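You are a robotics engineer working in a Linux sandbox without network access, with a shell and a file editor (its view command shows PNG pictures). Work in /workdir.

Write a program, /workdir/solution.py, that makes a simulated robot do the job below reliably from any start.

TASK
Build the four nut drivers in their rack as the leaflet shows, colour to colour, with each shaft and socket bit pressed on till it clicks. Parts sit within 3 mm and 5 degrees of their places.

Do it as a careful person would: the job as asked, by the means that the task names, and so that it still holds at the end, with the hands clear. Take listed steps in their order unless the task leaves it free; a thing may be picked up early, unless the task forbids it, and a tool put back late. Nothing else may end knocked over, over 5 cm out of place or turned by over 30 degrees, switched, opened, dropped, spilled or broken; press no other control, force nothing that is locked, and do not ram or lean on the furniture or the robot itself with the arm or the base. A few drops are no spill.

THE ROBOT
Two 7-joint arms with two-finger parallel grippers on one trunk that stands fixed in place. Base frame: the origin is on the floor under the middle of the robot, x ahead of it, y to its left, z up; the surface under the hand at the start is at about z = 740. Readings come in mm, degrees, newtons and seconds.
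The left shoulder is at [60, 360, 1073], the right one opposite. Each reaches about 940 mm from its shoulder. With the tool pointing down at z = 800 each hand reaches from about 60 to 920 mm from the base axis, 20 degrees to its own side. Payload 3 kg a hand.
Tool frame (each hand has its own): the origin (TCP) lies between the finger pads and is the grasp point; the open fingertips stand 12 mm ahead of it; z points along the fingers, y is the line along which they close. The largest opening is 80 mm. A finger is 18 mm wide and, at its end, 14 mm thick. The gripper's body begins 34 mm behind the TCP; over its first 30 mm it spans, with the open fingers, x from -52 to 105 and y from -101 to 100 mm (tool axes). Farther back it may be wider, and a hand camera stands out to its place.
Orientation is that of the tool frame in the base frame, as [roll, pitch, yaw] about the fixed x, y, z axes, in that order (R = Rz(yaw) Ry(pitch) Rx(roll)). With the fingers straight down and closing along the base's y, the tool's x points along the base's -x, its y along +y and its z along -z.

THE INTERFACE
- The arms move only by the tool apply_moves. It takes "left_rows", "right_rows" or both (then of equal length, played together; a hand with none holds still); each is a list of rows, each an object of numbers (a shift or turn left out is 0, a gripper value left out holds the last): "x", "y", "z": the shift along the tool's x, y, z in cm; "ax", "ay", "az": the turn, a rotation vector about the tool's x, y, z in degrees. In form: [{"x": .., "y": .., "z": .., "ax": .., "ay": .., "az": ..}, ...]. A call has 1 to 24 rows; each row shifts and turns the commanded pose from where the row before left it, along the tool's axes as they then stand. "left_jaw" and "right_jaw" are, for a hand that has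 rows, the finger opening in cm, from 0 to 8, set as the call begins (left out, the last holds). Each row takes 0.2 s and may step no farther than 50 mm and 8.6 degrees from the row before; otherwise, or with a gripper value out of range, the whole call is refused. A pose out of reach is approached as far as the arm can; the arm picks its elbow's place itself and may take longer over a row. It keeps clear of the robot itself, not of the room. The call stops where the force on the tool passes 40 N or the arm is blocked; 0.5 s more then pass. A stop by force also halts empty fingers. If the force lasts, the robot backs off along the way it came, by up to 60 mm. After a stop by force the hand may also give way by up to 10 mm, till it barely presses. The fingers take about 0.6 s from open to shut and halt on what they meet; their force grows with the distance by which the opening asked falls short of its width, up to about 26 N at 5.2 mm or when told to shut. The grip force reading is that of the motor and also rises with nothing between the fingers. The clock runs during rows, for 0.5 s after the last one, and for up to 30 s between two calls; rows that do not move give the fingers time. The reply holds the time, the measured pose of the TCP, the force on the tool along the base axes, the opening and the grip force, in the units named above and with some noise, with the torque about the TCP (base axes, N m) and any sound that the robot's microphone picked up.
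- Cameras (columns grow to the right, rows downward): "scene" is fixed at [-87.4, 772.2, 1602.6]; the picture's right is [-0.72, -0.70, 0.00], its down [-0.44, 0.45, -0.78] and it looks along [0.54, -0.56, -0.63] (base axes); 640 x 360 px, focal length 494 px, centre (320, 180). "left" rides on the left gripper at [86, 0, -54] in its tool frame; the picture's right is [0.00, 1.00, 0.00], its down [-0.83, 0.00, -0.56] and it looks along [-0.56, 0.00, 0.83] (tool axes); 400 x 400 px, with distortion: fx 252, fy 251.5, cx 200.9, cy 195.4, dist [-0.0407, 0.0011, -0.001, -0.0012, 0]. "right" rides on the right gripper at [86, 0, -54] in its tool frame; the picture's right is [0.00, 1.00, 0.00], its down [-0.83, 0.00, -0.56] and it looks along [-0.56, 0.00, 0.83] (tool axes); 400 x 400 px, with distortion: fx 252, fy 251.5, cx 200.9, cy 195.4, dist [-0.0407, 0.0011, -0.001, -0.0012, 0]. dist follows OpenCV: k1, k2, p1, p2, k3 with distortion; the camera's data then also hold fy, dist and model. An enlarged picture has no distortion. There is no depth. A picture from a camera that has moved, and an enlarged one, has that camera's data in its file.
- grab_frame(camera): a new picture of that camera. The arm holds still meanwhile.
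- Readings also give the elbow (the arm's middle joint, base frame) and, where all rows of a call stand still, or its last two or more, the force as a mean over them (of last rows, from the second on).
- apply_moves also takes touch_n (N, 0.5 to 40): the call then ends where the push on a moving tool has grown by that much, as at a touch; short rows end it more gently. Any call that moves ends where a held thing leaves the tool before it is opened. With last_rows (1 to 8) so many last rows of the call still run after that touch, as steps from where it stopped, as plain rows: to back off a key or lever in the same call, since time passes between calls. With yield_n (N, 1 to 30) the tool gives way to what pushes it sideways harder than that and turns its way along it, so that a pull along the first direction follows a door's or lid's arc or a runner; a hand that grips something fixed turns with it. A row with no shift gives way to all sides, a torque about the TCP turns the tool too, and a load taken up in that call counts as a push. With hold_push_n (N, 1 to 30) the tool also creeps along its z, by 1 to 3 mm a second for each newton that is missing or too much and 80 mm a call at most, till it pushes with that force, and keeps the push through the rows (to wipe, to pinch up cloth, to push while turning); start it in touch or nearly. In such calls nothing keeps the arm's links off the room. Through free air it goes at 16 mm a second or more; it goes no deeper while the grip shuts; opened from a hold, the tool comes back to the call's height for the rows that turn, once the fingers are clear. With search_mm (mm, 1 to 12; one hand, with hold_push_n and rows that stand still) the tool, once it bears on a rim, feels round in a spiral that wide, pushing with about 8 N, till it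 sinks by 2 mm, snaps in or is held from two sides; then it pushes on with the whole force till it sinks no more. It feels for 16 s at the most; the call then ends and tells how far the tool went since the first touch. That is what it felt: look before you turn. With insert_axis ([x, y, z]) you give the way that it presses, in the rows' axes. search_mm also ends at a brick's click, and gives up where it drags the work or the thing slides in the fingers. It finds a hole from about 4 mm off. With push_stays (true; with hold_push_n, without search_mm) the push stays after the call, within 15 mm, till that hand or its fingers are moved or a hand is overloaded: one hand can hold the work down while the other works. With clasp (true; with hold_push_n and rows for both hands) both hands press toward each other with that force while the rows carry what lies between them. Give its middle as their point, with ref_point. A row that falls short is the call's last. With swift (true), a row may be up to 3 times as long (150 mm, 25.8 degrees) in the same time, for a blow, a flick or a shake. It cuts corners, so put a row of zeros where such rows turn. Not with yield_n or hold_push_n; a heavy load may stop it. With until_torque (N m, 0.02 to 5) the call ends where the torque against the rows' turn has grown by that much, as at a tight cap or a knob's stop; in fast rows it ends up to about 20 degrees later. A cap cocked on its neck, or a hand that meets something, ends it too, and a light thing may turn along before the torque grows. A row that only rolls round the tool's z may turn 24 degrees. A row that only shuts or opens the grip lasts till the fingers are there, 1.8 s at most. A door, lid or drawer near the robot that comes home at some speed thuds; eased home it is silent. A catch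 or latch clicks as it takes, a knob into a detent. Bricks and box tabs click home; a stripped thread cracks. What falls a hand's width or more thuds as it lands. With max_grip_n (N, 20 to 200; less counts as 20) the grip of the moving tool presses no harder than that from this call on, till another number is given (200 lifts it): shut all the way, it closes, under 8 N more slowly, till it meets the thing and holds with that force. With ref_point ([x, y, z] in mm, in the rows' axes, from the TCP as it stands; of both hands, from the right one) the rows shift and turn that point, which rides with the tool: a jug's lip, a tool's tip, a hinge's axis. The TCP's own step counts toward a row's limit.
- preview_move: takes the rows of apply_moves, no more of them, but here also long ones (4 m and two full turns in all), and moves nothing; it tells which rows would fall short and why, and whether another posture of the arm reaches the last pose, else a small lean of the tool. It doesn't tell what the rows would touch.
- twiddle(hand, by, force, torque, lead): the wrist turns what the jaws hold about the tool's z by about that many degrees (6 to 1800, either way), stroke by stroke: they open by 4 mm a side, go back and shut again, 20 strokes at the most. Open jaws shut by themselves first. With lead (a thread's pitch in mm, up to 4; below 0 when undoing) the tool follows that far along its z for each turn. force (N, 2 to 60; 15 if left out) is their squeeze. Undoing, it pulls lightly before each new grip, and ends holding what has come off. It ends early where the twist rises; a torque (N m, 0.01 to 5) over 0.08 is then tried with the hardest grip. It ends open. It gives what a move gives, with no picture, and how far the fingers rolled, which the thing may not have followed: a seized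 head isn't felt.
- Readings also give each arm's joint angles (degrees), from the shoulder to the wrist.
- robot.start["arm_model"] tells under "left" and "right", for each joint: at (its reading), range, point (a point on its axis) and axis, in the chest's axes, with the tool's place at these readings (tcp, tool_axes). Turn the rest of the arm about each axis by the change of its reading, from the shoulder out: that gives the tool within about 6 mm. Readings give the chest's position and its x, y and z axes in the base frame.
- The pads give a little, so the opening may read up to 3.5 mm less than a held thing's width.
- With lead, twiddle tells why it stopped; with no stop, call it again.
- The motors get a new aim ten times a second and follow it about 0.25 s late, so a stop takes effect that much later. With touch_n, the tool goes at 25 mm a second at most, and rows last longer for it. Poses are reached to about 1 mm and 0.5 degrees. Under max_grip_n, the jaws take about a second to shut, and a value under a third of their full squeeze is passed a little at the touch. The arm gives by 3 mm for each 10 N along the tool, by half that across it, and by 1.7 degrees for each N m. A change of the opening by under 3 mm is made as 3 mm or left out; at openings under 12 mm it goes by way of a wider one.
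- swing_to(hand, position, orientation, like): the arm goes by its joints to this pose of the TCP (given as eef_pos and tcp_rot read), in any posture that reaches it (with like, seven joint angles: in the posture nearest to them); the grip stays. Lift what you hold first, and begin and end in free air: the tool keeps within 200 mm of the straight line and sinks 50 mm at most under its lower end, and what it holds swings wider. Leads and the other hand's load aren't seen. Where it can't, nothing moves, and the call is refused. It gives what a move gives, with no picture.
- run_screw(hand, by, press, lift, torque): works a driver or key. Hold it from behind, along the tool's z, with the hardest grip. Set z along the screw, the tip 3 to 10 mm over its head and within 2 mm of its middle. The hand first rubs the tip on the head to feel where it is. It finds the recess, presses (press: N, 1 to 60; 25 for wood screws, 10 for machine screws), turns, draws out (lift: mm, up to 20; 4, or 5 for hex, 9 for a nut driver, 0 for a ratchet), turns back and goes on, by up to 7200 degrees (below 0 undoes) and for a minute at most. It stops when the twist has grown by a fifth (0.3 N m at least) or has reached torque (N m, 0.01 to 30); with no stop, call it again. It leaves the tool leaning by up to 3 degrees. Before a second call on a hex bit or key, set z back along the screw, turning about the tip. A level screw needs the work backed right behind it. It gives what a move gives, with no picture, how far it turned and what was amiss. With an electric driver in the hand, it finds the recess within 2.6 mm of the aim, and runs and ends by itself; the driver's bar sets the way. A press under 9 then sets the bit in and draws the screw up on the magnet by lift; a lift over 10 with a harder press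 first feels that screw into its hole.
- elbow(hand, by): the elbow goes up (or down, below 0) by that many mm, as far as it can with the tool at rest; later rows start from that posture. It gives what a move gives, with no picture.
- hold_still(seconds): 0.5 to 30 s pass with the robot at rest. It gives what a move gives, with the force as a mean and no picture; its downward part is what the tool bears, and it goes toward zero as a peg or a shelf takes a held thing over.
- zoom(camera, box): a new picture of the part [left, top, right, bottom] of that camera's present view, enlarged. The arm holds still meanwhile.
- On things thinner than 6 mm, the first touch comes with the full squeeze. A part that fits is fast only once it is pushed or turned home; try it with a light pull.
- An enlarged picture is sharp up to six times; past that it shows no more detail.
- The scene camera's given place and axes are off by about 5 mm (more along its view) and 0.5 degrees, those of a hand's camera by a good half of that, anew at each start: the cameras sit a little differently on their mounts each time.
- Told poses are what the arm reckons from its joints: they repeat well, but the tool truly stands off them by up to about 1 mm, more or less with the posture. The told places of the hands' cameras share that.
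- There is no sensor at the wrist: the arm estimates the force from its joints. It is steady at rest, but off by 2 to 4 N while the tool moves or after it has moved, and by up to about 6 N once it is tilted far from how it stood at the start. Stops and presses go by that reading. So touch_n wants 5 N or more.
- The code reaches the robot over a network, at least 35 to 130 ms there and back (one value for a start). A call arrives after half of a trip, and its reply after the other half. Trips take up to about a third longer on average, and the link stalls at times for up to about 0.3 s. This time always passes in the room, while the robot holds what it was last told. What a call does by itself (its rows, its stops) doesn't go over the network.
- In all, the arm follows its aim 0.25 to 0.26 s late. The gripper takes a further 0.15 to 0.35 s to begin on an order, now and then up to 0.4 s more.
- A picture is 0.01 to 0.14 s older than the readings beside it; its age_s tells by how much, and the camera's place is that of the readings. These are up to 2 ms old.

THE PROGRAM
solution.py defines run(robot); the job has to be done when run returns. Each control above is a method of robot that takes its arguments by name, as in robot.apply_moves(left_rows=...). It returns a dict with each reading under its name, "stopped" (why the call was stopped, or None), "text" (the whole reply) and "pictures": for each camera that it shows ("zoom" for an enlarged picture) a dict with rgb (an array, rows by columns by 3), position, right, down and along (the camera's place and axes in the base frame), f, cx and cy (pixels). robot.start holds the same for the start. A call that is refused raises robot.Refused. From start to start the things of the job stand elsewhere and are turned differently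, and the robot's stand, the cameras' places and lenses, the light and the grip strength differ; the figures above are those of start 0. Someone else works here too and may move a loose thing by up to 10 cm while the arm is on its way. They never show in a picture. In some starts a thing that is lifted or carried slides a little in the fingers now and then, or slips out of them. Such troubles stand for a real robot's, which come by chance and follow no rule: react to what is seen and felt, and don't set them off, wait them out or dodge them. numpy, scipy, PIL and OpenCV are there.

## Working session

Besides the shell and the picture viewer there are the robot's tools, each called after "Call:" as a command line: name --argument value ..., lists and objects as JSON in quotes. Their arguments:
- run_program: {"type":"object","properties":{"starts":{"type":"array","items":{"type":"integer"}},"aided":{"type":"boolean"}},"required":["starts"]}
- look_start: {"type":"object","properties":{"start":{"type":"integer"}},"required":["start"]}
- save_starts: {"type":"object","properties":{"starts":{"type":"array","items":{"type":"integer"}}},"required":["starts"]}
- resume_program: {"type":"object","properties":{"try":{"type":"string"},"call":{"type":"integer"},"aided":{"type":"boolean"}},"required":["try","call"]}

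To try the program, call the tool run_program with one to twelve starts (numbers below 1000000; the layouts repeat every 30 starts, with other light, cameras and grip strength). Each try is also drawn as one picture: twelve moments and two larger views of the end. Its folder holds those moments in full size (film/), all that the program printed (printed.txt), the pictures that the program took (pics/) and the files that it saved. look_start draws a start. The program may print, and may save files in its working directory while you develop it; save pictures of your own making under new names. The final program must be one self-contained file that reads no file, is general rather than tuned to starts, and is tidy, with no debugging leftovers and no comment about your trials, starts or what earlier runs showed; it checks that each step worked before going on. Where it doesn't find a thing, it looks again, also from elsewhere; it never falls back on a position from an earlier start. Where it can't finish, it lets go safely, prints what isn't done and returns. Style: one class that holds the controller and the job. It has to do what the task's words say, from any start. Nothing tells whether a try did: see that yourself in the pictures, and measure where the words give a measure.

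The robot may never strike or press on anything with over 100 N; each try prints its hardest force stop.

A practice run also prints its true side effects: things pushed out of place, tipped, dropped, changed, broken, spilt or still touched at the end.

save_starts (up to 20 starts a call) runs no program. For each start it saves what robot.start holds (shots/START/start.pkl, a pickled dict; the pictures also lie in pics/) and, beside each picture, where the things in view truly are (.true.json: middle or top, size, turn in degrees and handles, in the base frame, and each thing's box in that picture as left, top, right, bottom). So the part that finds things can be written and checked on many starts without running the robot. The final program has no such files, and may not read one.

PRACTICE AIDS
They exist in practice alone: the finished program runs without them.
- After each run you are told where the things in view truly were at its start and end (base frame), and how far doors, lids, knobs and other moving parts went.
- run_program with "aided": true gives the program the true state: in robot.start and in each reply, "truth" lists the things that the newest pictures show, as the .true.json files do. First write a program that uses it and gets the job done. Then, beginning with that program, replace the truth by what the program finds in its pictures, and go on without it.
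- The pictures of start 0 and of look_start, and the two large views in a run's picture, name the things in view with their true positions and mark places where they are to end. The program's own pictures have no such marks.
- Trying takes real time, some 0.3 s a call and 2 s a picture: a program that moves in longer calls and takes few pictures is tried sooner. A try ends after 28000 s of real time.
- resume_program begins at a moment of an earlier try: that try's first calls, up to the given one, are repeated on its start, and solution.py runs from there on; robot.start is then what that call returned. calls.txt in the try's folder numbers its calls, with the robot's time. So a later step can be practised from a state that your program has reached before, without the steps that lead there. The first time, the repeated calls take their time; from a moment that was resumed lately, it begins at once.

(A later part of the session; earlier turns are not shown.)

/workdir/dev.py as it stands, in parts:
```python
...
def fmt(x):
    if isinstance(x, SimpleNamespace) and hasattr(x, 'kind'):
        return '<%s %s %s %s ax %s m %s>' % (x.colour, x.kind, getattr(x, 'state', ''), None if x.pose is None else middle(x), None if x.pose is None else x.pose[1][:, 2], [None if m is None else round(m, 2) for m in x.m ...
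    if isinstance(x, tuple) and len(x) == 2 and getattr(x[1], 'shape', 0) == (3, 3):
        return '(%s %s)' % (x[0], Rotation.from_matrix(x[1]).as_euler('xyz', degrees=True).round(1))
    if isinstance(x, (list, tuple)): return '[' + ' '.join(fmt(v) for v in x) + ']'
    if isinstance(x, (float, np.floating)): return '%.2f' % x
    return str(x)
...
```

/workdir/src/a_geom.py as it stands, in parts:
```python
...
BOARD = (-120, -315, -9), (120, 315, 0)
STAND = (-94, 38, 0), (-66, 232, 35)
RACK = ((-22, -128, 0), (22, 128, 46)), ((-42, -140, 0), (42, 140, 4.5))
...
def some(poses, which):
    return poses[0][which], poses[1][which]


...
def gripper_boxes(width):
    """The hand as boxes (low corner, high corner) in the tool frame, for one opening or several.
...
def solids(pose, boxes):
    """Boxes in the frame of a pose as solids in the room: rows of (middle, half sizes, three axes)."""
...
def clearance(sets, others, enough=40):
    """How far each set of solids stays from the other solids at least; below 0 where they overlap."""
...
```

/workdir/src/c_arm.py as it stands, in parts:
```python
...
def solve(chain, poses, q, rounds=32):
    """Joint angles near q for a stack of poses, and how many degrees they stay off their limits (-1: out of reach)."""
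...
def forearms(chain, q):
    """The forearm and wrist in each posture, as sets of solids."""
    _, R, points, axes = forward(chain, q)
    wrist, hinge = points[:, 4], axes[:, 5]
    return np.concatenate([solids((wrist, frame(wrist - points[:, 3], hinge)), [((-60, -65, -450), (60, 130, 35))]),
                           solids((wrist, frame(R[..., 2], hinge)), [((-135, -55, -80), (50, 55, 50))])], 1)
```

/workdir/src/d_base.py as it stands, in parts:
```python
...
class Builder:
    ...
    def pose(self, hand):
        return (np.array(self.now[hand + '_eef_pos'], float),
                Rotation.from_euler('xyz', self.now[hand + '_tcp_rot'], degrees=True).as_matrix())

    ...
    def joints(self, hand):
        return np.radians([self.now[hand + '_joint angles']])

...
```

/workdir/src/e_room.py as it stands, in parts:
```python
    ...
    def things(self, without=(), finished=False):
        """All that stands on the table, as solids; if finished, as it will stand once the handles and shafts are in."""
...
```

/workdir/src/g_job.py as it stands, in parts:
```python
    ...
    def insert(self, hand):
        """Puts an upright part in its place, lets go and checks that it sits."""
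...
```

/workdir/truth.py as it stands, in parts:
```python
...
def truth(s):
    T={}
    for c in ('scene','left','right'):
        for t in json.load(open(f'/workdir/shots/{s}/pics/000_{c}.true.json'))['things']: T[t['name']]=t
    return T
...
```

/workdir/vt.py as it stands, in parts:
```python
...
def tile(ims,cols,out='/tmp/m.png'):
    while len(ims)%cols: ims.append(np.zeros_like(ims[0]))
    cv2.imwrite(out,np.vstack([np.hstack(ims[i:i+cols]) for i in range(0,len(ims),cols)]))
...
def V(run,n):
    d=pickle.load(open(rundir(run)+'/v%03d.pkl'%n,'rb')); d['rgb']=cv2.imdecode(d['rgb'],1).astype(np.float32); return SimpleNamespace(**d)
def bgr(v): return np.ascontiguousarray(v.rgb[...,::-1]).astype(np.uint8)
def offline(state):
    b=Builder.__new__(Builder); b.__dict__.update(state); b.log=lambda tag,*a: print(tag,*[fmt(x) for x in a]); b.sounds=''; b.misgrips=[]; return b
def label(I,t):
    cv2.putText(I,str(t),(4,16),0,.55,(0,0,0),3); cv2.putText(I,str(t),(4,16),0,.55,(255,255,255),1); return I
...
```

```bash
cd /workdir; python sm.py 29.76 121 147 | cut -c1-260 | sed 's/np.float64//g'; sed -n 120,134p runs/029_start76/calls.txt | cut -c1-250; echo; python sm.py 29.85 440 490 | cut -c1-220 | sed 's/np.float64//g';  echo; grep -E " v18[4-8] " runs/029_start82/log.txt | cut -c1-220 | sed 's/np.float64//g'; grep -E " v24[2-4] " runs/029_start89/log.txt | cut -c1-220 | sed 's/np.float64//g'
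```

```text
#121 v37 t212 identify: <yellow handle [790.7 188.7 751.0] ax [-0.0 -1. -0.0] m [(0.8), (0.7)]> [[h 0.5] [h 0.6] [h 0.6] [h 0.8]] 4.4 TRUE [790.0, 183.0, 753.0] tilt 90 err [0.4 0.7 -1.9]
#121 v37 t212 found: <yellow handle [790.0 188.9 753.] ax [-0.0 -1. -0.] m [(0.7), (0.7)]> TRUE [790.0, 183.0, 753.0] tilt 90 err [-0.2 1.0 -0.]
#121 v37 t212 shove: <yellow handle loose [790.0 188.9 753.] ax [-0.0 -1. -0.] m [(0.8)]> [left ([773.6 124.9 757.0] [180. -30. -3.9]) [0.0 1. 0.] [-12.0 84.1 0.]] TRUE [790.0, 183.0, 753.0] tilt 90 err [-0.2 1.0 -0.]
#124 v38 t221 refit: <yellow handle loose [788.7 187.4 752.9] ax [-0.0 -1. -0.0] m [(0.8)]> ([792.8 229.9 753.] [-179.5 -90. -94.4]) TRUE [790.0, 183.0, 753.0] tilt 90 err [-1.6 -0.5 -0.1]
#124 v38 t221 refit: <yellow handle loose [788.7 187.4 752.9] ax [-0.0 -1. -0.0] m [(0.8)]> ([792.6 227.9 753.] [-179.5 -90. -94.4]) TRUE [790.0, 183.0, 753.0] tilt 90 err [-1.5 -0.5 -0.1]
#131 v38 t234 shoved: left [761.8 204.0 759.9] [180.0 -30.3 -4.1] F [-0.1 -1.1 1.1] w 0.0
#139 v39 t243 strays: <yellow handle unseen [776.7 271.5 752.9] ax [-0.0 -1. -0.0] m [(0.8)]> [[0.1 [801.6 263.7 757.]] [1.0 [432.8 125.0 757.]]] TRUE [799.0, 257.0, 753.0] tilt 90 err [-22.5 9.5 -0.1]
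#147 v41 t254 identify: <yellow handle [799.9 260.8 750.4] ax [-0.3 -0.9 0.0] m [(0.7), (0.8)]> [[h 0.5] [h 0.5] [h 0.7] [h 0.7]] 0.7 TRUE [799.0, 257.0, 753.0] tilt 90 err [-0.7 -0.8 -2.5]
#147 v41 t254 found: <yellow handle [799.7 260.8 753.] ax [-0.3 -0.9 0.] m [(0.6), (0.7)]> TRUE [799.0, 257.0, 753.0] tilt 90 err [-0.9 -0.8 -0.]
#147 v41 t254 shove: <yellow handle loose [799.7 260.8 753.] ax [-0.3 -0.9 0.] m [(0.8)]> [left ([777.4 199.7 754.2] [-180. 0. 160.]) [0.3 0.9 -0.] [-11.2 129.5 0.]] TRUE [799.0, 257.0, 753.0] tilt 90 err [-0.9 -0.8 -0.]
120 212.0 s swing_to
121 212.1 s zoom
122 220.1 s swing_to
123 220.8 s apply_moves
124 220.9 s zoom
125 222.7 s apply_moves
126 223.7 s apply_moves
127 224.4 s apply_moves
128 225.2 s apply_moves
129 227.8 s apply_moves
130 233.2 s apply_moves
131 234.0 s apply_moves
132 234.8 s apply_moves
133 235.8 s apply_moves
134 236.8 s apply_moves

#440 v106 t663 observer: ([505.5 -257.7 942.2] [179.9 35.6 -105.]) 0
#441 v107 t663 slid: <blue shaft held [544.3 -117.4 930.7] ax [-0. 0. 1.] m [(0.9)]> -11.0 0.8 TRUE [544.0, -117.0, 922.0] tilt 0 err [0.3 -0.4 9.7]
#444 v109 t664 compare: <blue shaft held [543.3 -117.4 912.3] ax [-0.0 0.0 1.] m [(0.8), (0.8)]> <blue handle [544.5 -115.7 803.0] ax [-0. -0.0 1.] m [(0.7), (0.8)]> [[-0.2 -0.1 0.
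#444 v109 t664 grip: [0.6 -0.8 73.5] [0.5 0. 75.1] [0.0 0. -1.] [0.4 1.4 0.0]
#447 v109 t671 touch 1.4: left [546.8 -116.8 897.0] [180.0 -0.6 134.7] F [-0.8 0.8 9.3] w 10.4
#448 v109 t673 press -5.3: left [547.0 -118.1 890.3] [-180.0 -0.2 134.7] F [-0.9 -1.5 18.0] w 10.7 snap
#449 v109 t674 eased -5.2: left [545.9 -116.6 890.4] [179.9 -0.6 135.2] F [-0.3 -1.8 4.8] w 10.7 snap
#453 v110 t678 sits: <blue shaft [544.0 -117.3 868.3] ax [-0. 0. 1.] m [(0.9)]> [0.0 -0.1 -0.6] TRUE [545.0, -115.0, 870.0] tilt 0 err [-0.9 -2.2 -0.6]
#453 v110 t678 plan: <green shaft loose [499.5 156.2 754.9] ax [0.9 0.1 0.] m [(0.8)]> left False -31.4 ([536.8 163.3 765.4] [-180. -36. -4.1]) 29.0 85.0 [-72.6 22. -39.7] TRUE [501.0, 156.0, 755.0] tilt 90 err
#459 v111 t688 refit: <green shaft loose [499.8 156.7 754.8] ax [0.9 0.1 0.] m [(0.9)]> ([453.3 147.3 754.9] [-0.6 -90. -168.5]) TRUE [501.0, 156.0, 755.0] tilt 90 err [-0.1 0.9 -0.1]
#459 v111 t688 refit: <green shaft loose [499.8 156.8 754.8] ax [0.9 0.1 0.] m [(0.9)]> ([453.8 147.4 754.9] [-0.6 -90. -168.5]) TRUE [501.0, 156.0, 755.0] tilt 90 err [-0.1 0.9 -0.1]
#462 v111 t692 grip: left [537.3 163.9 765.3] [-179.7 -36.4 -5.5] F [-2.4 -2.3 -1.0] w 10.9 snap
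#470 v111 t704 SETBACK: build it slipped out of the fingers
#476 v112 t713 strays: <green shaft unseen [453.1 -311.6 740.] ax [1. 0. 0.] m [(0.9)]> [[0.2 [427.3 -319.0 757.]] [1.4 [499.6 -60.4 757.]]] TRUE [428.0, -317.0, 755.0] tilt 90 err [26.1 5.4 -15.]
#480 v114 t718 identify: <green shaft [426.0 -318.7 754.6] ax [1. -0.0 -0.] m [(0.9), (0.9)]> [[b 0.3] [b 0.3] [s 0.9] [s 0.9]] 0.5 TRUE [428.0, -317.0, 755.0] tilt 90 err [-0.9 -1.7 -0.3]
#480 v114 t718 found: <green shaft [426.1 -318.7 754.9] ax [1. -0.0 -0.] m [(0.9), (0.9)]> TRUE [428.0, -317.0, 755.0] tilt 90 err [-0.8 -1.7 -0.1]
#480 v114 t718 plan: <green shaft loose [426.1 -318.7 754.9] ax [1. -0.0 -0.] m [(0.9)]> left True -2.0 ([418.1 -318.5 762.4] [180. -0. 178.5]) 23.8 39.0 [39. 0. 7.5] TRUE [428.0, -317.0, 755.0] tilt 90 err [-0
#487 v115 t730 refit: <green shaft loose [427.5 -316.9 754.8] ax [1. -0.0 0.] m [(0.9)]> ([379.1 -317.5 754.9] [-176.6 -90. -4.9]) TRUE [428.0, -317.0, 755.0] tilt 90 err [0.5 0.0 -0.1]
#487 v115 t730 refit: <green shaft loose [427.5 -316.8 754.8] ax [1. -0.0 0.] m [(0.9)]> ([380.6 -317.5 754.9] [-176.6 -90. -4.9]) TRUE [428.0, -317.0, 755.0] tilt 90 err [0.5 0.1 -0.1]

#744 v184 t1159 sits: <blue shaft  [ 596.25 -214.93  869.37] ax [-0. -0.  1.] m [(0.91)]> [0.49 1.18 0.37]  TRUE [596.0, -215.0, 870.0] tilt 0 err [0.25 0.07 0.37]
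#745 v185 t1159 sits: <blue bit  [ 595.56 -214.75  920.92] ax [-0.02  0.    1.  ] m [(0.96)]> [-0.17  1.32 -0.08]  TRUE [596.0, -215.0, 923.0] tilt 0 err [-0.47  0.26 -0.58]
#745 v185 t1159 plan: <yellow handle loose [581.48 -55.06 808.  ] ax [ 0.5  -0.86  0.  ] m [(0.79)]> right False -16.85 ([583.99 -59.38 810.  ] [-180.    12.   -89.9]) 52.41 46.00 [-38.55  23.    10.24]  TRUE [
#749 v186 t1170 refit: <yellow handle loose [580.68 -54.15 807.74] ax [ 0.5  -0.87  0.01] m [(0.84)]> ([560.89 -19.6  807.99] [  0.3 -90.  119.8])  TRUE [585.0, -58.0, 808.0] tilt 90 err [-1.82 -0.48 -0.23]
#749 v186 t1170 refit: <yellow handle loose [580.68 -54.16 807.74] ax [ 0.5  -0.87  0.01] m [(0.84)]> ([560.39 -18.73 807.99] [  0.3 -90.  119.8])  TRUE [585.0, -58.0, 808.0] tilt 90 err [-1.82 -0.49 -0.23]
#752 v186 t1175 grip: right [582.00 -57.90 809.30] [-179.90 11.70 -89.90] F [-3.20 -2.70 1.40] w 24.40 J [ 15  32  14 119   8  24 -70] snap  
#759 v187 t1184 slid: <yellow handle held [475.38 166.98 792.37] ax [ 0.86  0.5  -0.  ] m [(0.84)]> 0 0.75  TRUE [482.0, 171.0, 792.0] tilt 90 err [-2.3  -1.51  0.36]
#759 v187 t1184 put down: ([479.44 169.15 763.53] [180.   12.1  30. ]) 
#761 v187 t1188 down: right [480.20 169.80 763.30] [180.00 11.90 30.20] F [0.70 -0.30 2.20] w 24.40 J [  41   54   13   82   -8   56 -156] snap  
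#765 v188 t1191 refit: <yellow handle loose [479.49 166.69 761.86] ax [0.86 0.52 0.01] m [(0.84)]> ([440.89 147.06 762.  ] [-90.  -45.6 -60. ])  TRUE [483.0, 172.0, 762.0] tilt 90 err [ 0.77 -2.71 -0.08]
#765 v188 t1191 refit: <yellow handle loose [479.53 166.69 761.87] ax [0.86 0.52 0.01] m [(0.84)]> ([442.62 148.07 762.  ] [-90.  -45.6 -60. ])  TRUE [483.0, 172.0, 762.0] tilt 90 err [ 0.81 -2.72 -0.07]
#765 v188 t1191 plan: <yellow handle loose [479.53 166.69 761.87] ax [0.86 0.52 0.01] m [(0.84)]> left True 0.55 ([491.49 173.93 764.04] [-180.     0.7 -148.8]) 38.00 55.00 [55.  0.  2.]  TRUE [483.0, 172.0, 76
#835 v242 t1483 identify: <red shaft  [ 588.89 -163.57  754.6 ] ax [-0.95 -0.32  0.03] m [(0.95), (0.87)]> [[b 0.41] [b 0.42] [s 0.91] [s 0.91]] 0.60  TRUE [587.0, -166.0, 755.0] tilt 90 err [ 0.94  2
#835 v242 t1483 found: <red shaft  [ 588.86 -163.68  754.9 ] ax [-0.95 -0.31  0.  ] m [(0.93), (0.82)]>  TRUE [587.0, -166.0, 755.0] tilt 90 err [ 0.91  2.01 -0.1 ]
#835 v242 t1483 plan: <red shaft loose [ 588.86 -163.68  754.9 ] ax [-0.95 -0.31  0.  ] m [(0.93)]> right False -14.39 ([ 604.06 -158.68  762.4 ] [-180.    -0.  -176.8]) 29.04 31.00 [-29.94   8.02   7.5 ]  TRUE
#840 v243 t1491 refit: <red shaft loose [ 589.64 -165.01  754.84] ax [-0.95 -0.32  0.  ] m [(0.81)]> ([ 633.51 -149.01  754.9 ] [  0.9 -90.   17.3])  TRUE [587.0, -166.0, 755.0] tilt 90 err [ 1.7   0.66 -0.15]
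#840 v243 t1491 refit: <red shaft loose [ 589.63 -165.27  754.83] ax [-0.95 -0.3   0.  ] m [(0.84)]> ([ 633.99 -148.85  754.9 ] [  0.9 -90.   17.3])  TRUE [587.0, -166.0, 755.0] tilt 90 err [ 1.67  0.44 -0.16]
#846 v243 t1499 grip: right [605.30 -162.10 762.40] [-179.50 -0.20 -177.70] F [-0.20 -3.40 0.70] w 10.80 J [ 16  36   4 118  -6  26  22] snap  
#853 v244 t1510 slid: <red shaft held [399.32 -49.19 784.88] ax [ 1.   -0.01  0.  ] m [(0.84)]> 0 0.90  TRUE [402.0, -49.0, 785.0] tilt 90 err [-1.68 -0.19 -0.12]
#853 v244 t1510 put down: ([383.15 -49.12 762.53] [180.   -0.1  -0.1]) 
#855 v244 t1515 down: right [383.70 -49.30 762.10] [180.00 -0.10 0.10] F [-1.20 -0.80 4.70] w 10.80 J [  26   25   13  144  -25   13 -118] snap  
```

```bash
cd /workdir; sed -n 128,141p runs/029_start76/calls.txt; cat > /tmp/t.py <<'EOF'
import sys; sys.path.insert(0,'/workdir')
from vt import *
def rep(b,hand,pose,w,q):
    q,m=solve(b.chain[hand],some(pose,None),q,10)
    S=np.concatenate([solids(pose,gripper_boxes(w)),forearms(b.chain[hand],q)[0]])
    print(fmt(pose),np.degrees(q).round())
    for name,o in (('rack',solids(b.rack,RACK)),('board',solids(b.board,[BOARD])),('stand',solids(b.board,[STAND])),('leaf',b.clutter[:2]),('things',b.things())):
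        print('  ',name,clearance(S[:,None],o,99).round().astype(int))
P=lambda p,e:(np.array(p,float),Rotation.from_euler('xyz',e,degrees=True).as_matrix())
b=offline(V('29.76',38).world); print(b.rack,b.board,b.clutter[:2,0])
for p in (b.pose('left'),P([773.6,112,757],[180,-30,-3.9]),P([761.8,204,759.9],[180,-30.3,-4.1])): rep(b,'left',p,0,b.joints('left'))
b2=offline(V('29.76',39).world); print(fmt(b2.pose('left')),fmt(b2.pose('right')),fmt(b.pose('right')))
b=offline(V('29.85',111).world)
for p in (b.pose('left'),P([537.3,163.9,765.3],[-179.7,-36.4,-5.5])): rep(b,'left',p,29,b.joints('left'))
tile([label(bgr(V(r,n)),'%s %d'%(r,n)) for r,n in (('29.76',35),('29.76',38),('29.76',39),('29.85',111))],4)
EOF
python /tmp/t.py
```

```text
128 225.2 s apply_moves
129 227.8 s apply_moves
130 233.2 s apply_moves
131 234.0 s apply_moves
132 234.8 s apply_moves
133 235.8 s apply_moves
134 236.8 s apply_moves
135 237.8 s apply_moves
136 240.4 s swing_to
137 241.3 s apply_moves
138 242.7 s apply_moves
139 242.8 s grab_frame
140 243.7 s apply_moves
141 247.3 s swing_to
(array([645.71,  79.67, 749.  ]), array([[ 1., -0.,  0.],
       [ 0.,  1.,  0.],
       [ 0.,  0.,  1.]])) (array([600.39,  79.22, 749.  ]), array([[ 1.  , -0.01,  0.  ],
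       [ 0.01,  1.  ,  0.  ],
       [ 0.  ,  0.  ,  1.  ]])) [[868.23 139.25 872.85]
 [927.6  129.31 800.  ]]
([750.7 113.8 796.7] [179.8 -29.9  -3.7]) [[  28.   48.  -11.  101.  -18.    3. -143.]]
   rack [66 67 65 67 61 63 47 39 20 99 99 74 99 92 92]
   board [40 41 48 48 57 57 67 84 62 99 99 99 99 99 99]
   stand [99 99 99 99 99 99 99 99 99 99 99 99 99 73 77]
   leaf [45 47 58 61 67 70 70 85 99 43 67 99 99 99 99]
   things [27 25 42 42 53 53 47 39 20 43 67 74 99 27 33]
([773.6 112.  757. ] [180.  -30.   -3.9]) [[  27.   57.  -10.   92.  -17.    4. -144.]]
   rack [75 76 68 70 64 66 50 36 20 99 99 34 69 46 46]
   board [42 43 39 41 38 40 27 44 23 99 85 80 99 68 72]
   stand [99 99 99 99 99 99 99 99 99 99 99 99 99 50 52]
   leaf [ 7  9 20 23 29 32 32 47 72  5 35 85 99 99 99]
   things [ 7  9 20  6 29  7 25 36 20  5 35 34 69 21 32]
([761.8 204.  759.9] [180.  -30.3  -4.1]) [[  18.   52.   -8.  102.  -16.   -4. -153.]]
   rack [63 64 56 58 55 57 39 26 11 99 93 36 71 68 57]
   board [32 33 31 33 30 32 30 47 25 99 88 82 99 71 72]
   stand [99 99 99 99 99 99 99 99 99 99 99 99 99 36 38]
   leaf [33 34 46 48 54 57 58 73 98 31 61 99 99 99 99]
   things [ 2  2 10 10 19 19 37 26 11 31 61 36 71  2 13]
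([823.6 297.6 960.1] [-179.8   -0.2   29.8]) ([ 400.2 -560.2 1060.2] [-179.9    0.   179.9]) ([ 400.  -560.2 1060.3] [-179.9    0.   179.9])
([510.5 164.8 801.9] [-180.   -36.    -4.1]) [[  -3.   23.   23.  137. -133.   21.  -39.]]
   rack [29 64 24 73 31 74 49 75 62 99 87 99 99 99 99]
   board [38 38 51 51 60 60 69 83 60 99 99 99 99 99 99]
   stand [65 68 61 64 60 64 47 48 25 99 99 80 99 99 99]
   leaf [99 99 99 99 99 99 99 99 99 99 99 99 99 99 99]
   things [25 26 24 40 31 49 30 36 25 64 67 62 86 99 97]
([537.3 163.9 765.3] [-179.7  -36.4   -5.5]) [[  -4.   32.   23.  130. -138.   24.  -39.]]
   rack [16 59 12 68 16 70  4 30 38 56 50 78 99 99 99]
   board [ 1  1 14 14 23 23 31 46 23 99 92 78 99 99 99]
   stand [91 95 83 89 72 78 45 34 20 99 99 43 75 99 66]
   leaf [99 99 99 99 99 99 99 99 99 99 99 99 99 99 99]
   things [ 6  4 12 10 12 12  4 12 12 56 50 39 62 84 66]
```

View /tmp/m.png

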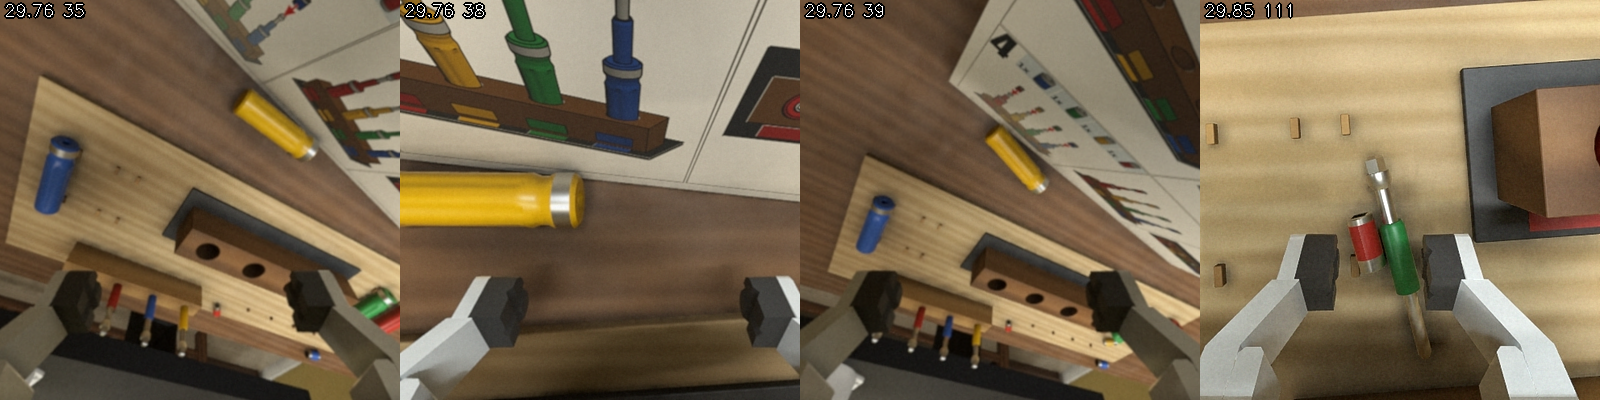

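```bash
cd /workdir; python sm.py 29.82 160 290 'plan:|SETBACK|DROP|found|shove|rack:|touch|sits' | cut -c1-230 | sed 's/np.float64//g'; echo; python sm.py 29.82 365 480 'plan:|SETBACK|DROP|found|shove|rack:|touch|sits|compare' | cut -c1-230 | sed 's/np.float64//g'; cat > /tmp/t.py <<'EOF'
import sys; sys.path.insert(0,'/workdir')
from vt import *
last=None
for n in range(20,80):
    t=V('29.77',n).truth.get('blue driver handle')
    if t and t['centre']!=last: print(n,t['centre'],t['tilt']); last=t['centre']
EOF
python /tmp/t.py; grep -h "SETBACK" runs/02[789]_*/log.txt | sed 's/.*SETBACK: //' | cut -c1-60 | sort | uniq -c | sort -rn
```

```text
#164 v47 t278 DROP: <yellow handle held [619.4 3.3 891.8] ax [-0. -0.2 0.9] m [(0.4), (0.8)]> right ([603. -62.1 913.] [176.1 2.4 -149.]) TRUE [602.0, -60.0, 880.0] tilt 4 err [17.4 61.9 16.7]
#166 v47 t280 SETBACK: build it slipped out of the fingers
#169 v48 t283 sits: <yellow handle [593.5 -88.3 801.4] ax [0. 0. 1.] m [(0.0)]> [-1.3 -0.5 -1.5] TRUE [602.0, -57.0, 841.0] tilt 0 err [-8.4 -31.3 -34.5]
#171 v49 t286 sits: <yellow handle [594.2 -86.6 803.4] ax [-0. 0. 1.] m [(0.0)]> [-0.6 1.1 0.4] TRUE [602.0, -57.0, 841.0] tilt 0 err [-7.7 -29.5 -32.5]
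#179 v52 t299 found: <yellow handle [600.2 -58.4 806.5] ax [-0. 0. -1.] m [(0.7), (0.4)]> TRUE [603.0, -57.0, 841.0] tilt 0 err [-2.8 -1.3 -39.4]
#179 v52 t299 plan: <yellow handle loose [600.2 -58.4 806.5] ax [-0. 0. -1.] m [(0.4), (0.8)]> right True 1.5 ([600.3 -58.5 839.5] [179.7 -0.3 -180.]) 38.0 8 [0. -0. -8.] TRUE [603.0, -57.0, 841.0] tilt 0 err [
#184 v53 t306 plan: <yellow handle loose [610.2 -57.2 806.6] ax [-0.0 0. -1.] m [(0.7)]> right True 1.5 ([610.5 -57.2 839.6] [180. -0.4 -180.]) 38.0 8 [0. 0. -8.] TRUE [603.0, -57.0, 841.0] tilt 0 err [7.2 -0.2 -39.3]
#187 v54 t308 plan: <yellow handle loose [605.4 -57.2 806.5] ax [-0.0 0. -1.] m [(0.7)]> right True 1.5 ([605.8 -57.3 839.5] [179.9 -0.7 -180.]) 38.0 8 [0. -0. -8.] TRUE [603.0, -57.0, 841.0] tilt 0 err [2.4 -0.2 -39.4]
#193 v55 t314 touched: right [609.9 -57.3 852.6] [180.0 -0.9 -179.9] F [-0.5 -1.1 0.9] w 38.4 STOP7
#195 v55 t317 touched: right [609.5 -57.0 852.7] [180.0 -0.9 -179.9] F [0.2 -2.4 1.1] w 38.4 STOP5
#196 v55 t318 SETBACK: build the fingers met something
#198 v55 t320 plan: <yellow handle loose [607.8 -57.3 806.5] ax [-0.0 -0. -1.] m [(0.7)]> right True 1.4 ([608.3 -57.3 839.5] [-179.7 -0.9 165.]) 38.0 8 [0. 0. -8.] TRUE [603.0, -57.0, 841.0] tilt 0 err [4.7 -0.3 -39.4]
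#202 v56 t324 touched: right [608.1 -58.6 852.8] [-179.8 -0.3 165.0] F [-0.3 -0.7 1.1] w 38.4 STOP8
#204 v56 t327 touched: right [607.3 -58.3 852.8] [180.0 -0.7 165.0] F [0.8 -1.7 1.5] w 38.4 STOP5
#205 v56 t327 SETBACK: build the fingers met something
#207 v56 t329 plan: <yellow handle loose [606.5 -58.4 806.6] ax [-0.0 -0. -1.] m [(0.8)]> right True 1.5 ([606.8 -58.4 839.6] [-179.7 -0.5 150.]) 38.0 8 [0. 0. -8.] TRUE [603.0, -57.0, 841.0] tilt 0 err [3.4 -1.4 -39.3]
#212 v57 t335 touched: right [608.1 -58.8 852.7] [-179.5 -0.5 150.1] F [-0.5 -2.3 2.6] w 38.4 STOP6
#214 v57 t337 touched: right [608.6 -59.0 852.6] [-179.5 -0.5 150.1] F [0.8 -3.0 0.8] w 38.4 STOP5
#215 v57 t338 SETBACK: build the fingers met something
#217 v57 t340 plan: <green handle loose [573.2 -333.1 761.9] ax [1. 0. 0.0] m [(0.8)]> right True -5.8 ([587.2 -333.1 764.0] [180. 0.6 -179.9]) 38.0 55.0 [55. -0. 2.] TRUE [580.0, -330.0, 762.0] tilt 90 err [-1.7 -3.1 -0
#244 v60 t380 DROP: <green handle held [567.2 -237.1 894.7] ax [0.0 0.0 1.] m [(0.7), (0.9)]> left ([591.5 -164.2 909.5] [-179.8 0.4 116.]) TRUE [591.0, -163.0, 875.0] tilt 0 err [-23.7 -74.0 24.7]
#246 v60 t383 SETBACK: build it slipped out of the fingers
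#251 v61 t392 sits: <green handle [592.7 -161.6 799.3] ax [0. -0.0 1.] m [(0.4)]> [-2.7 -9.4 -3.6] TRUE [593.0, -162.0, 841.0] tilt 0 err [-0.2 0.3 -36.6]
#253 v62 t394 sits: <green handle [597.7 -156.3 802.9] ax [0.0 -0.0 1.] m [(0.5)]> [2.0 -4.2 -0.1] TRUE [593.0, -162.0, 841.0] tilt 0 err [4.7 5.6 -33.1]
#253 v62 t394 plan: <red handle loose [573.4 -397.8 761.9] ax [1. 0.0 0.0] m [(0.8)]> right True -0.2 ([587.4 -397.7 764.0] [180. 0.7 -179.7]) 38.0 55.0 [55. -0. 2.] TRUE [580.0, -395.0, 762.0] tilt 90 err [-1.5 -2.8 -0.
#265 v63 t412 DROP: <red handle held [575.9 -395.0 761.7] ax [1. 0.0 -0.0] m [(0.8)]> right ([572.2 -265.4 893.5] [125.6 64.6 -171.]) TRUE [569.0, -264.0, 884.0] tilt 25 err [11.9 -131.0 -122.3]
#267 v63 t414 SETBACK: build it slipped out of the fingers
#274 v66 t423 found: <red handle [523.0 -294.2 761.9] ax [-0.8 -0.5 0.] m [(0.8), (0.7)]> TRUE [519.0, -297.0, 762.0] tilt 90 err [-0.1 0.0 -0.]
#274 v66 t423 plan: <red handle loose [523.0 -294.2 761.9] ax [-0.8 -0.5 0.] m [(0.8)]> right True -3.2 ([510.7 -301. 767.9] [170. 0. 33.]) 38.0 55.0 [55. 0. 6.] TRUE [519.0, -297.0, 762.0] tilt 90 err [-0.1 0.0 -0.]

#368 v80 t559 sits: <blue handle [594.9 -217.2 802.6] ax [0.0 -0. 1.] m [(0.7)]> [-1.3 -1.3 -0.3] TRUE [595.0, -215.0, 808.0] tilt 0 err [-0.0 -2.2 -0.3]
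#368 v80 t559 plan: <yellow handle loose [607.0 -59.3 806.6] ax [-0.0 -0. -1.] m [(0.8)]> right True 1.5 ([607.3 -59.2 839.6] [179.4 -0.1 -75.]) 38.0 8 [0. 0. -8.] TRUE [583.0, -58.0, 808.0] tilt 90 err [23.9 -1.4 -6.3]
#374 v81 t568 SETBACK: build it is not where it was
#385 v84 t583 found: <yellow handle [579.6 -56.0 807.9] ax [0.4 -0.8 0.] m [(0.8), (0.6)]> TRUE [583.0, -58.0, 808.0] tilt 90 err [-1. -2.4 -0.0]
#385 v84 t583 plan: <yellow handle loose [579.6 -56.0 807.9] ax [0.4 -0.8 0.] m [(0.3)]> left True -8.0 ([583.8 -69.7 815.5] [160. 0. 118.2]) 38.0 55.0 [55. 0. 8.] TRUE [583.0, -58.0, 808.0] tilt 90 err [-1. -2.4 -0.0]
#393 v85 t598 touched: left [576.9 -71.5 839.1] [160.2 -0.2 118.1] F [-2.8 2.6 4.4] w 38.1 STOP3
#395 v85 t600 touched: left [577.4 -72.0 838.8] [160.0 -0.3 118.0] F [-0.2 3.4 1.3] w 38.1 STOP5
#396 v85 t601 SETBACK: build the fingers met something
#408 v88 t621 found: <yellow handle [581.2 -54.8 808.] ax [0.5 -0.8 0.] m [(0.8), (0.7)]> TRUE [585.0, -58.0, 808.0] tilt 90 err [-1.2 -1.1 0.]
#408 v88 t621 plan: <yellow handle loose [581.2 -54.8 808.] ax [0.5 -0.8 0.] m [(0.7)]> right False -11.2 ([589.8 -69.5 810.] [180. 12. -59.9]) 38.0 58.0 [-56.3 -0. 14.0] TRUE [585.0, -58.0, 808.0] tilt 90 err [-1.2 -1.1
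#414 v89 t633 touched: right [592.0 -74.5 833.7] [-179.9 11.3 -59.7] F [-1.4 -1.8 1.3] w 38.4 STOP3
#416 v89 t635 touched: right [591.9 -74.7 833.6] [-179.9 11.4 -59.2] F [0.2 -0.5 2.6] w 38.4 STOP5
#417 v89 t636 SETBACK: build the fingers met something
#430 v92 t655 found: <yellow handle [581.4 -55.0 808.] ax [0.5 -0.8 0.] m [(0.8), (0.8)]> TRUE [585.0, -58.0, 808.0] tilt 90 err [-1.0 -1.3 0.]
#430 v92 t655 plan: <green shaft loose [468.0 89.4 799.] ax [0. 0. 1.] m []> left True 2.3 ([468.0 89.4 816.] [180. 0. 120.]) 23.8 64 [0. 0. 64.] TRUE [470.0, 90.0, 800.0] tilt 0 err [-1.9 -0.5 0.]
#449 v96 t686 compare: <green shaft held [594.3 -152.4 910.9] ax [-0.0 0. 1.] m [(0.7), (0.9)]> <green handle [591.9 -150.9 802.9] ax [-0. -0. 1.] m [(0.1), (0.0)]> [[-0.2 -0.0 -0.0] [1.0 0.
#457 v98 t698 rack: ([595.0 -119.9 749.] [0. 0. 0.1]) ([595.1 -116.8 749.] [0. 0. 0.]) 2 4.3
#459 v99 t700 sits: <green handle [591. -151.7 798.0] ax [0. -0. 1.] m [(0.0)]> [-4.1 0.3 -4.9] TRUE [582.0, -117.0, 808.0] tilt 90 err [9.0 -34.7 -4.9]
#460 v100 t700 sits: <red handle [594.6 -24.6 802.6] ax [0.0 0. 1.] m [(0.8)]> [-0.3 -0.7 -0.3] TRUE [595.0, -24.0, 808.0] tilt 0 err [-0.3 -0.6 -0.3]
#461 v101 t700 sits: <blue handle [594.9 -214.3 803.8] ax [-0.0 0.0 1.] m [(0.8)]> [0.4 1.3 0.8] TRUE [595.0, -215.0, 808.0] tilt 0 err [-0.2 0.6 0.8]
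#463 v102 t703 sits: <green handle [590.2 -152.7 798.1] ax [0.0 -0.0 1.] m [(0.0)]> [-5.0 -0.4 -4.8] TRUE [582.0, -117.0, 808.0] tilt 90 err [8.2 -35.8 -4.8]
#463 v102 t703 SETBACK: build its place does not look as it should
#465 v103 t705 sits: <green handle [590.9 -150.6 798.0] ax [0. 0. 1.] m [(0.0)]> [-4.1 1.1 -4.9] TRUE [582.0, -117.0, 808.0] tilt 90 err [8.9 -33.6 -4.9]
#467 v104 t708 sits: <green handle [590.1 -152.8 798.1] ax [0. -0.0 1.] m [(0.0)]> [-5.1 -0.4 -4.8] TRUE [582.0, -117.0, 808.0] tilt 90 err [8.2 -35.9 -4.8]
#474 v107 t718 found: <green handle [582.6 -122.6 808.] ax [-0.3 0.9 0.] m [(0.7), (0.6)]> TRUE [582.0, -117.0, 808.0] tilt 90 err [-1.0 -0.9 0.]
20 [630.0, 205.0, 762.0] 90
40 [541.0, 1410.0, 13.0] 90
    308 build no hand gets at it  
    157 build it slipped out of the fingers  
     79 move_aside no hand gets at it  
     67 build it is not where it was  
     22 search it is nowhere to be seen  
     11 identify there is no place to look from  
      8 build it slipped out of the fingers 
      7 build the fingers met something  
      4 build the right arm finds no way  
      4 build it does not show between the fingers 
      3 move_aside it slipped out of the fingers  
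      3 identify the right hand was stopped: the arm fell short  
      3 build its place does not look as it should  
      3 build it is not where it was 
      2 move_aside it is not where it was  
      2 identify the left hand was stopped: the arm fell short  
      2 identify the left hand has no clear way  
      2 build the left hand was stopped: the arm fell short 
      2 build it does not go in  
      2 <lambda> the left hand was stopped: the arm fell short  
      1 move_aside the fingers missed it  
      1 move_aside the fingers met something  
      1 build the left hand has no clear way  
      1 build the left hand has no clear way 
      1 build the fingers missed it  
      1 build the fingers met something 
      1 build it does not go in 
```

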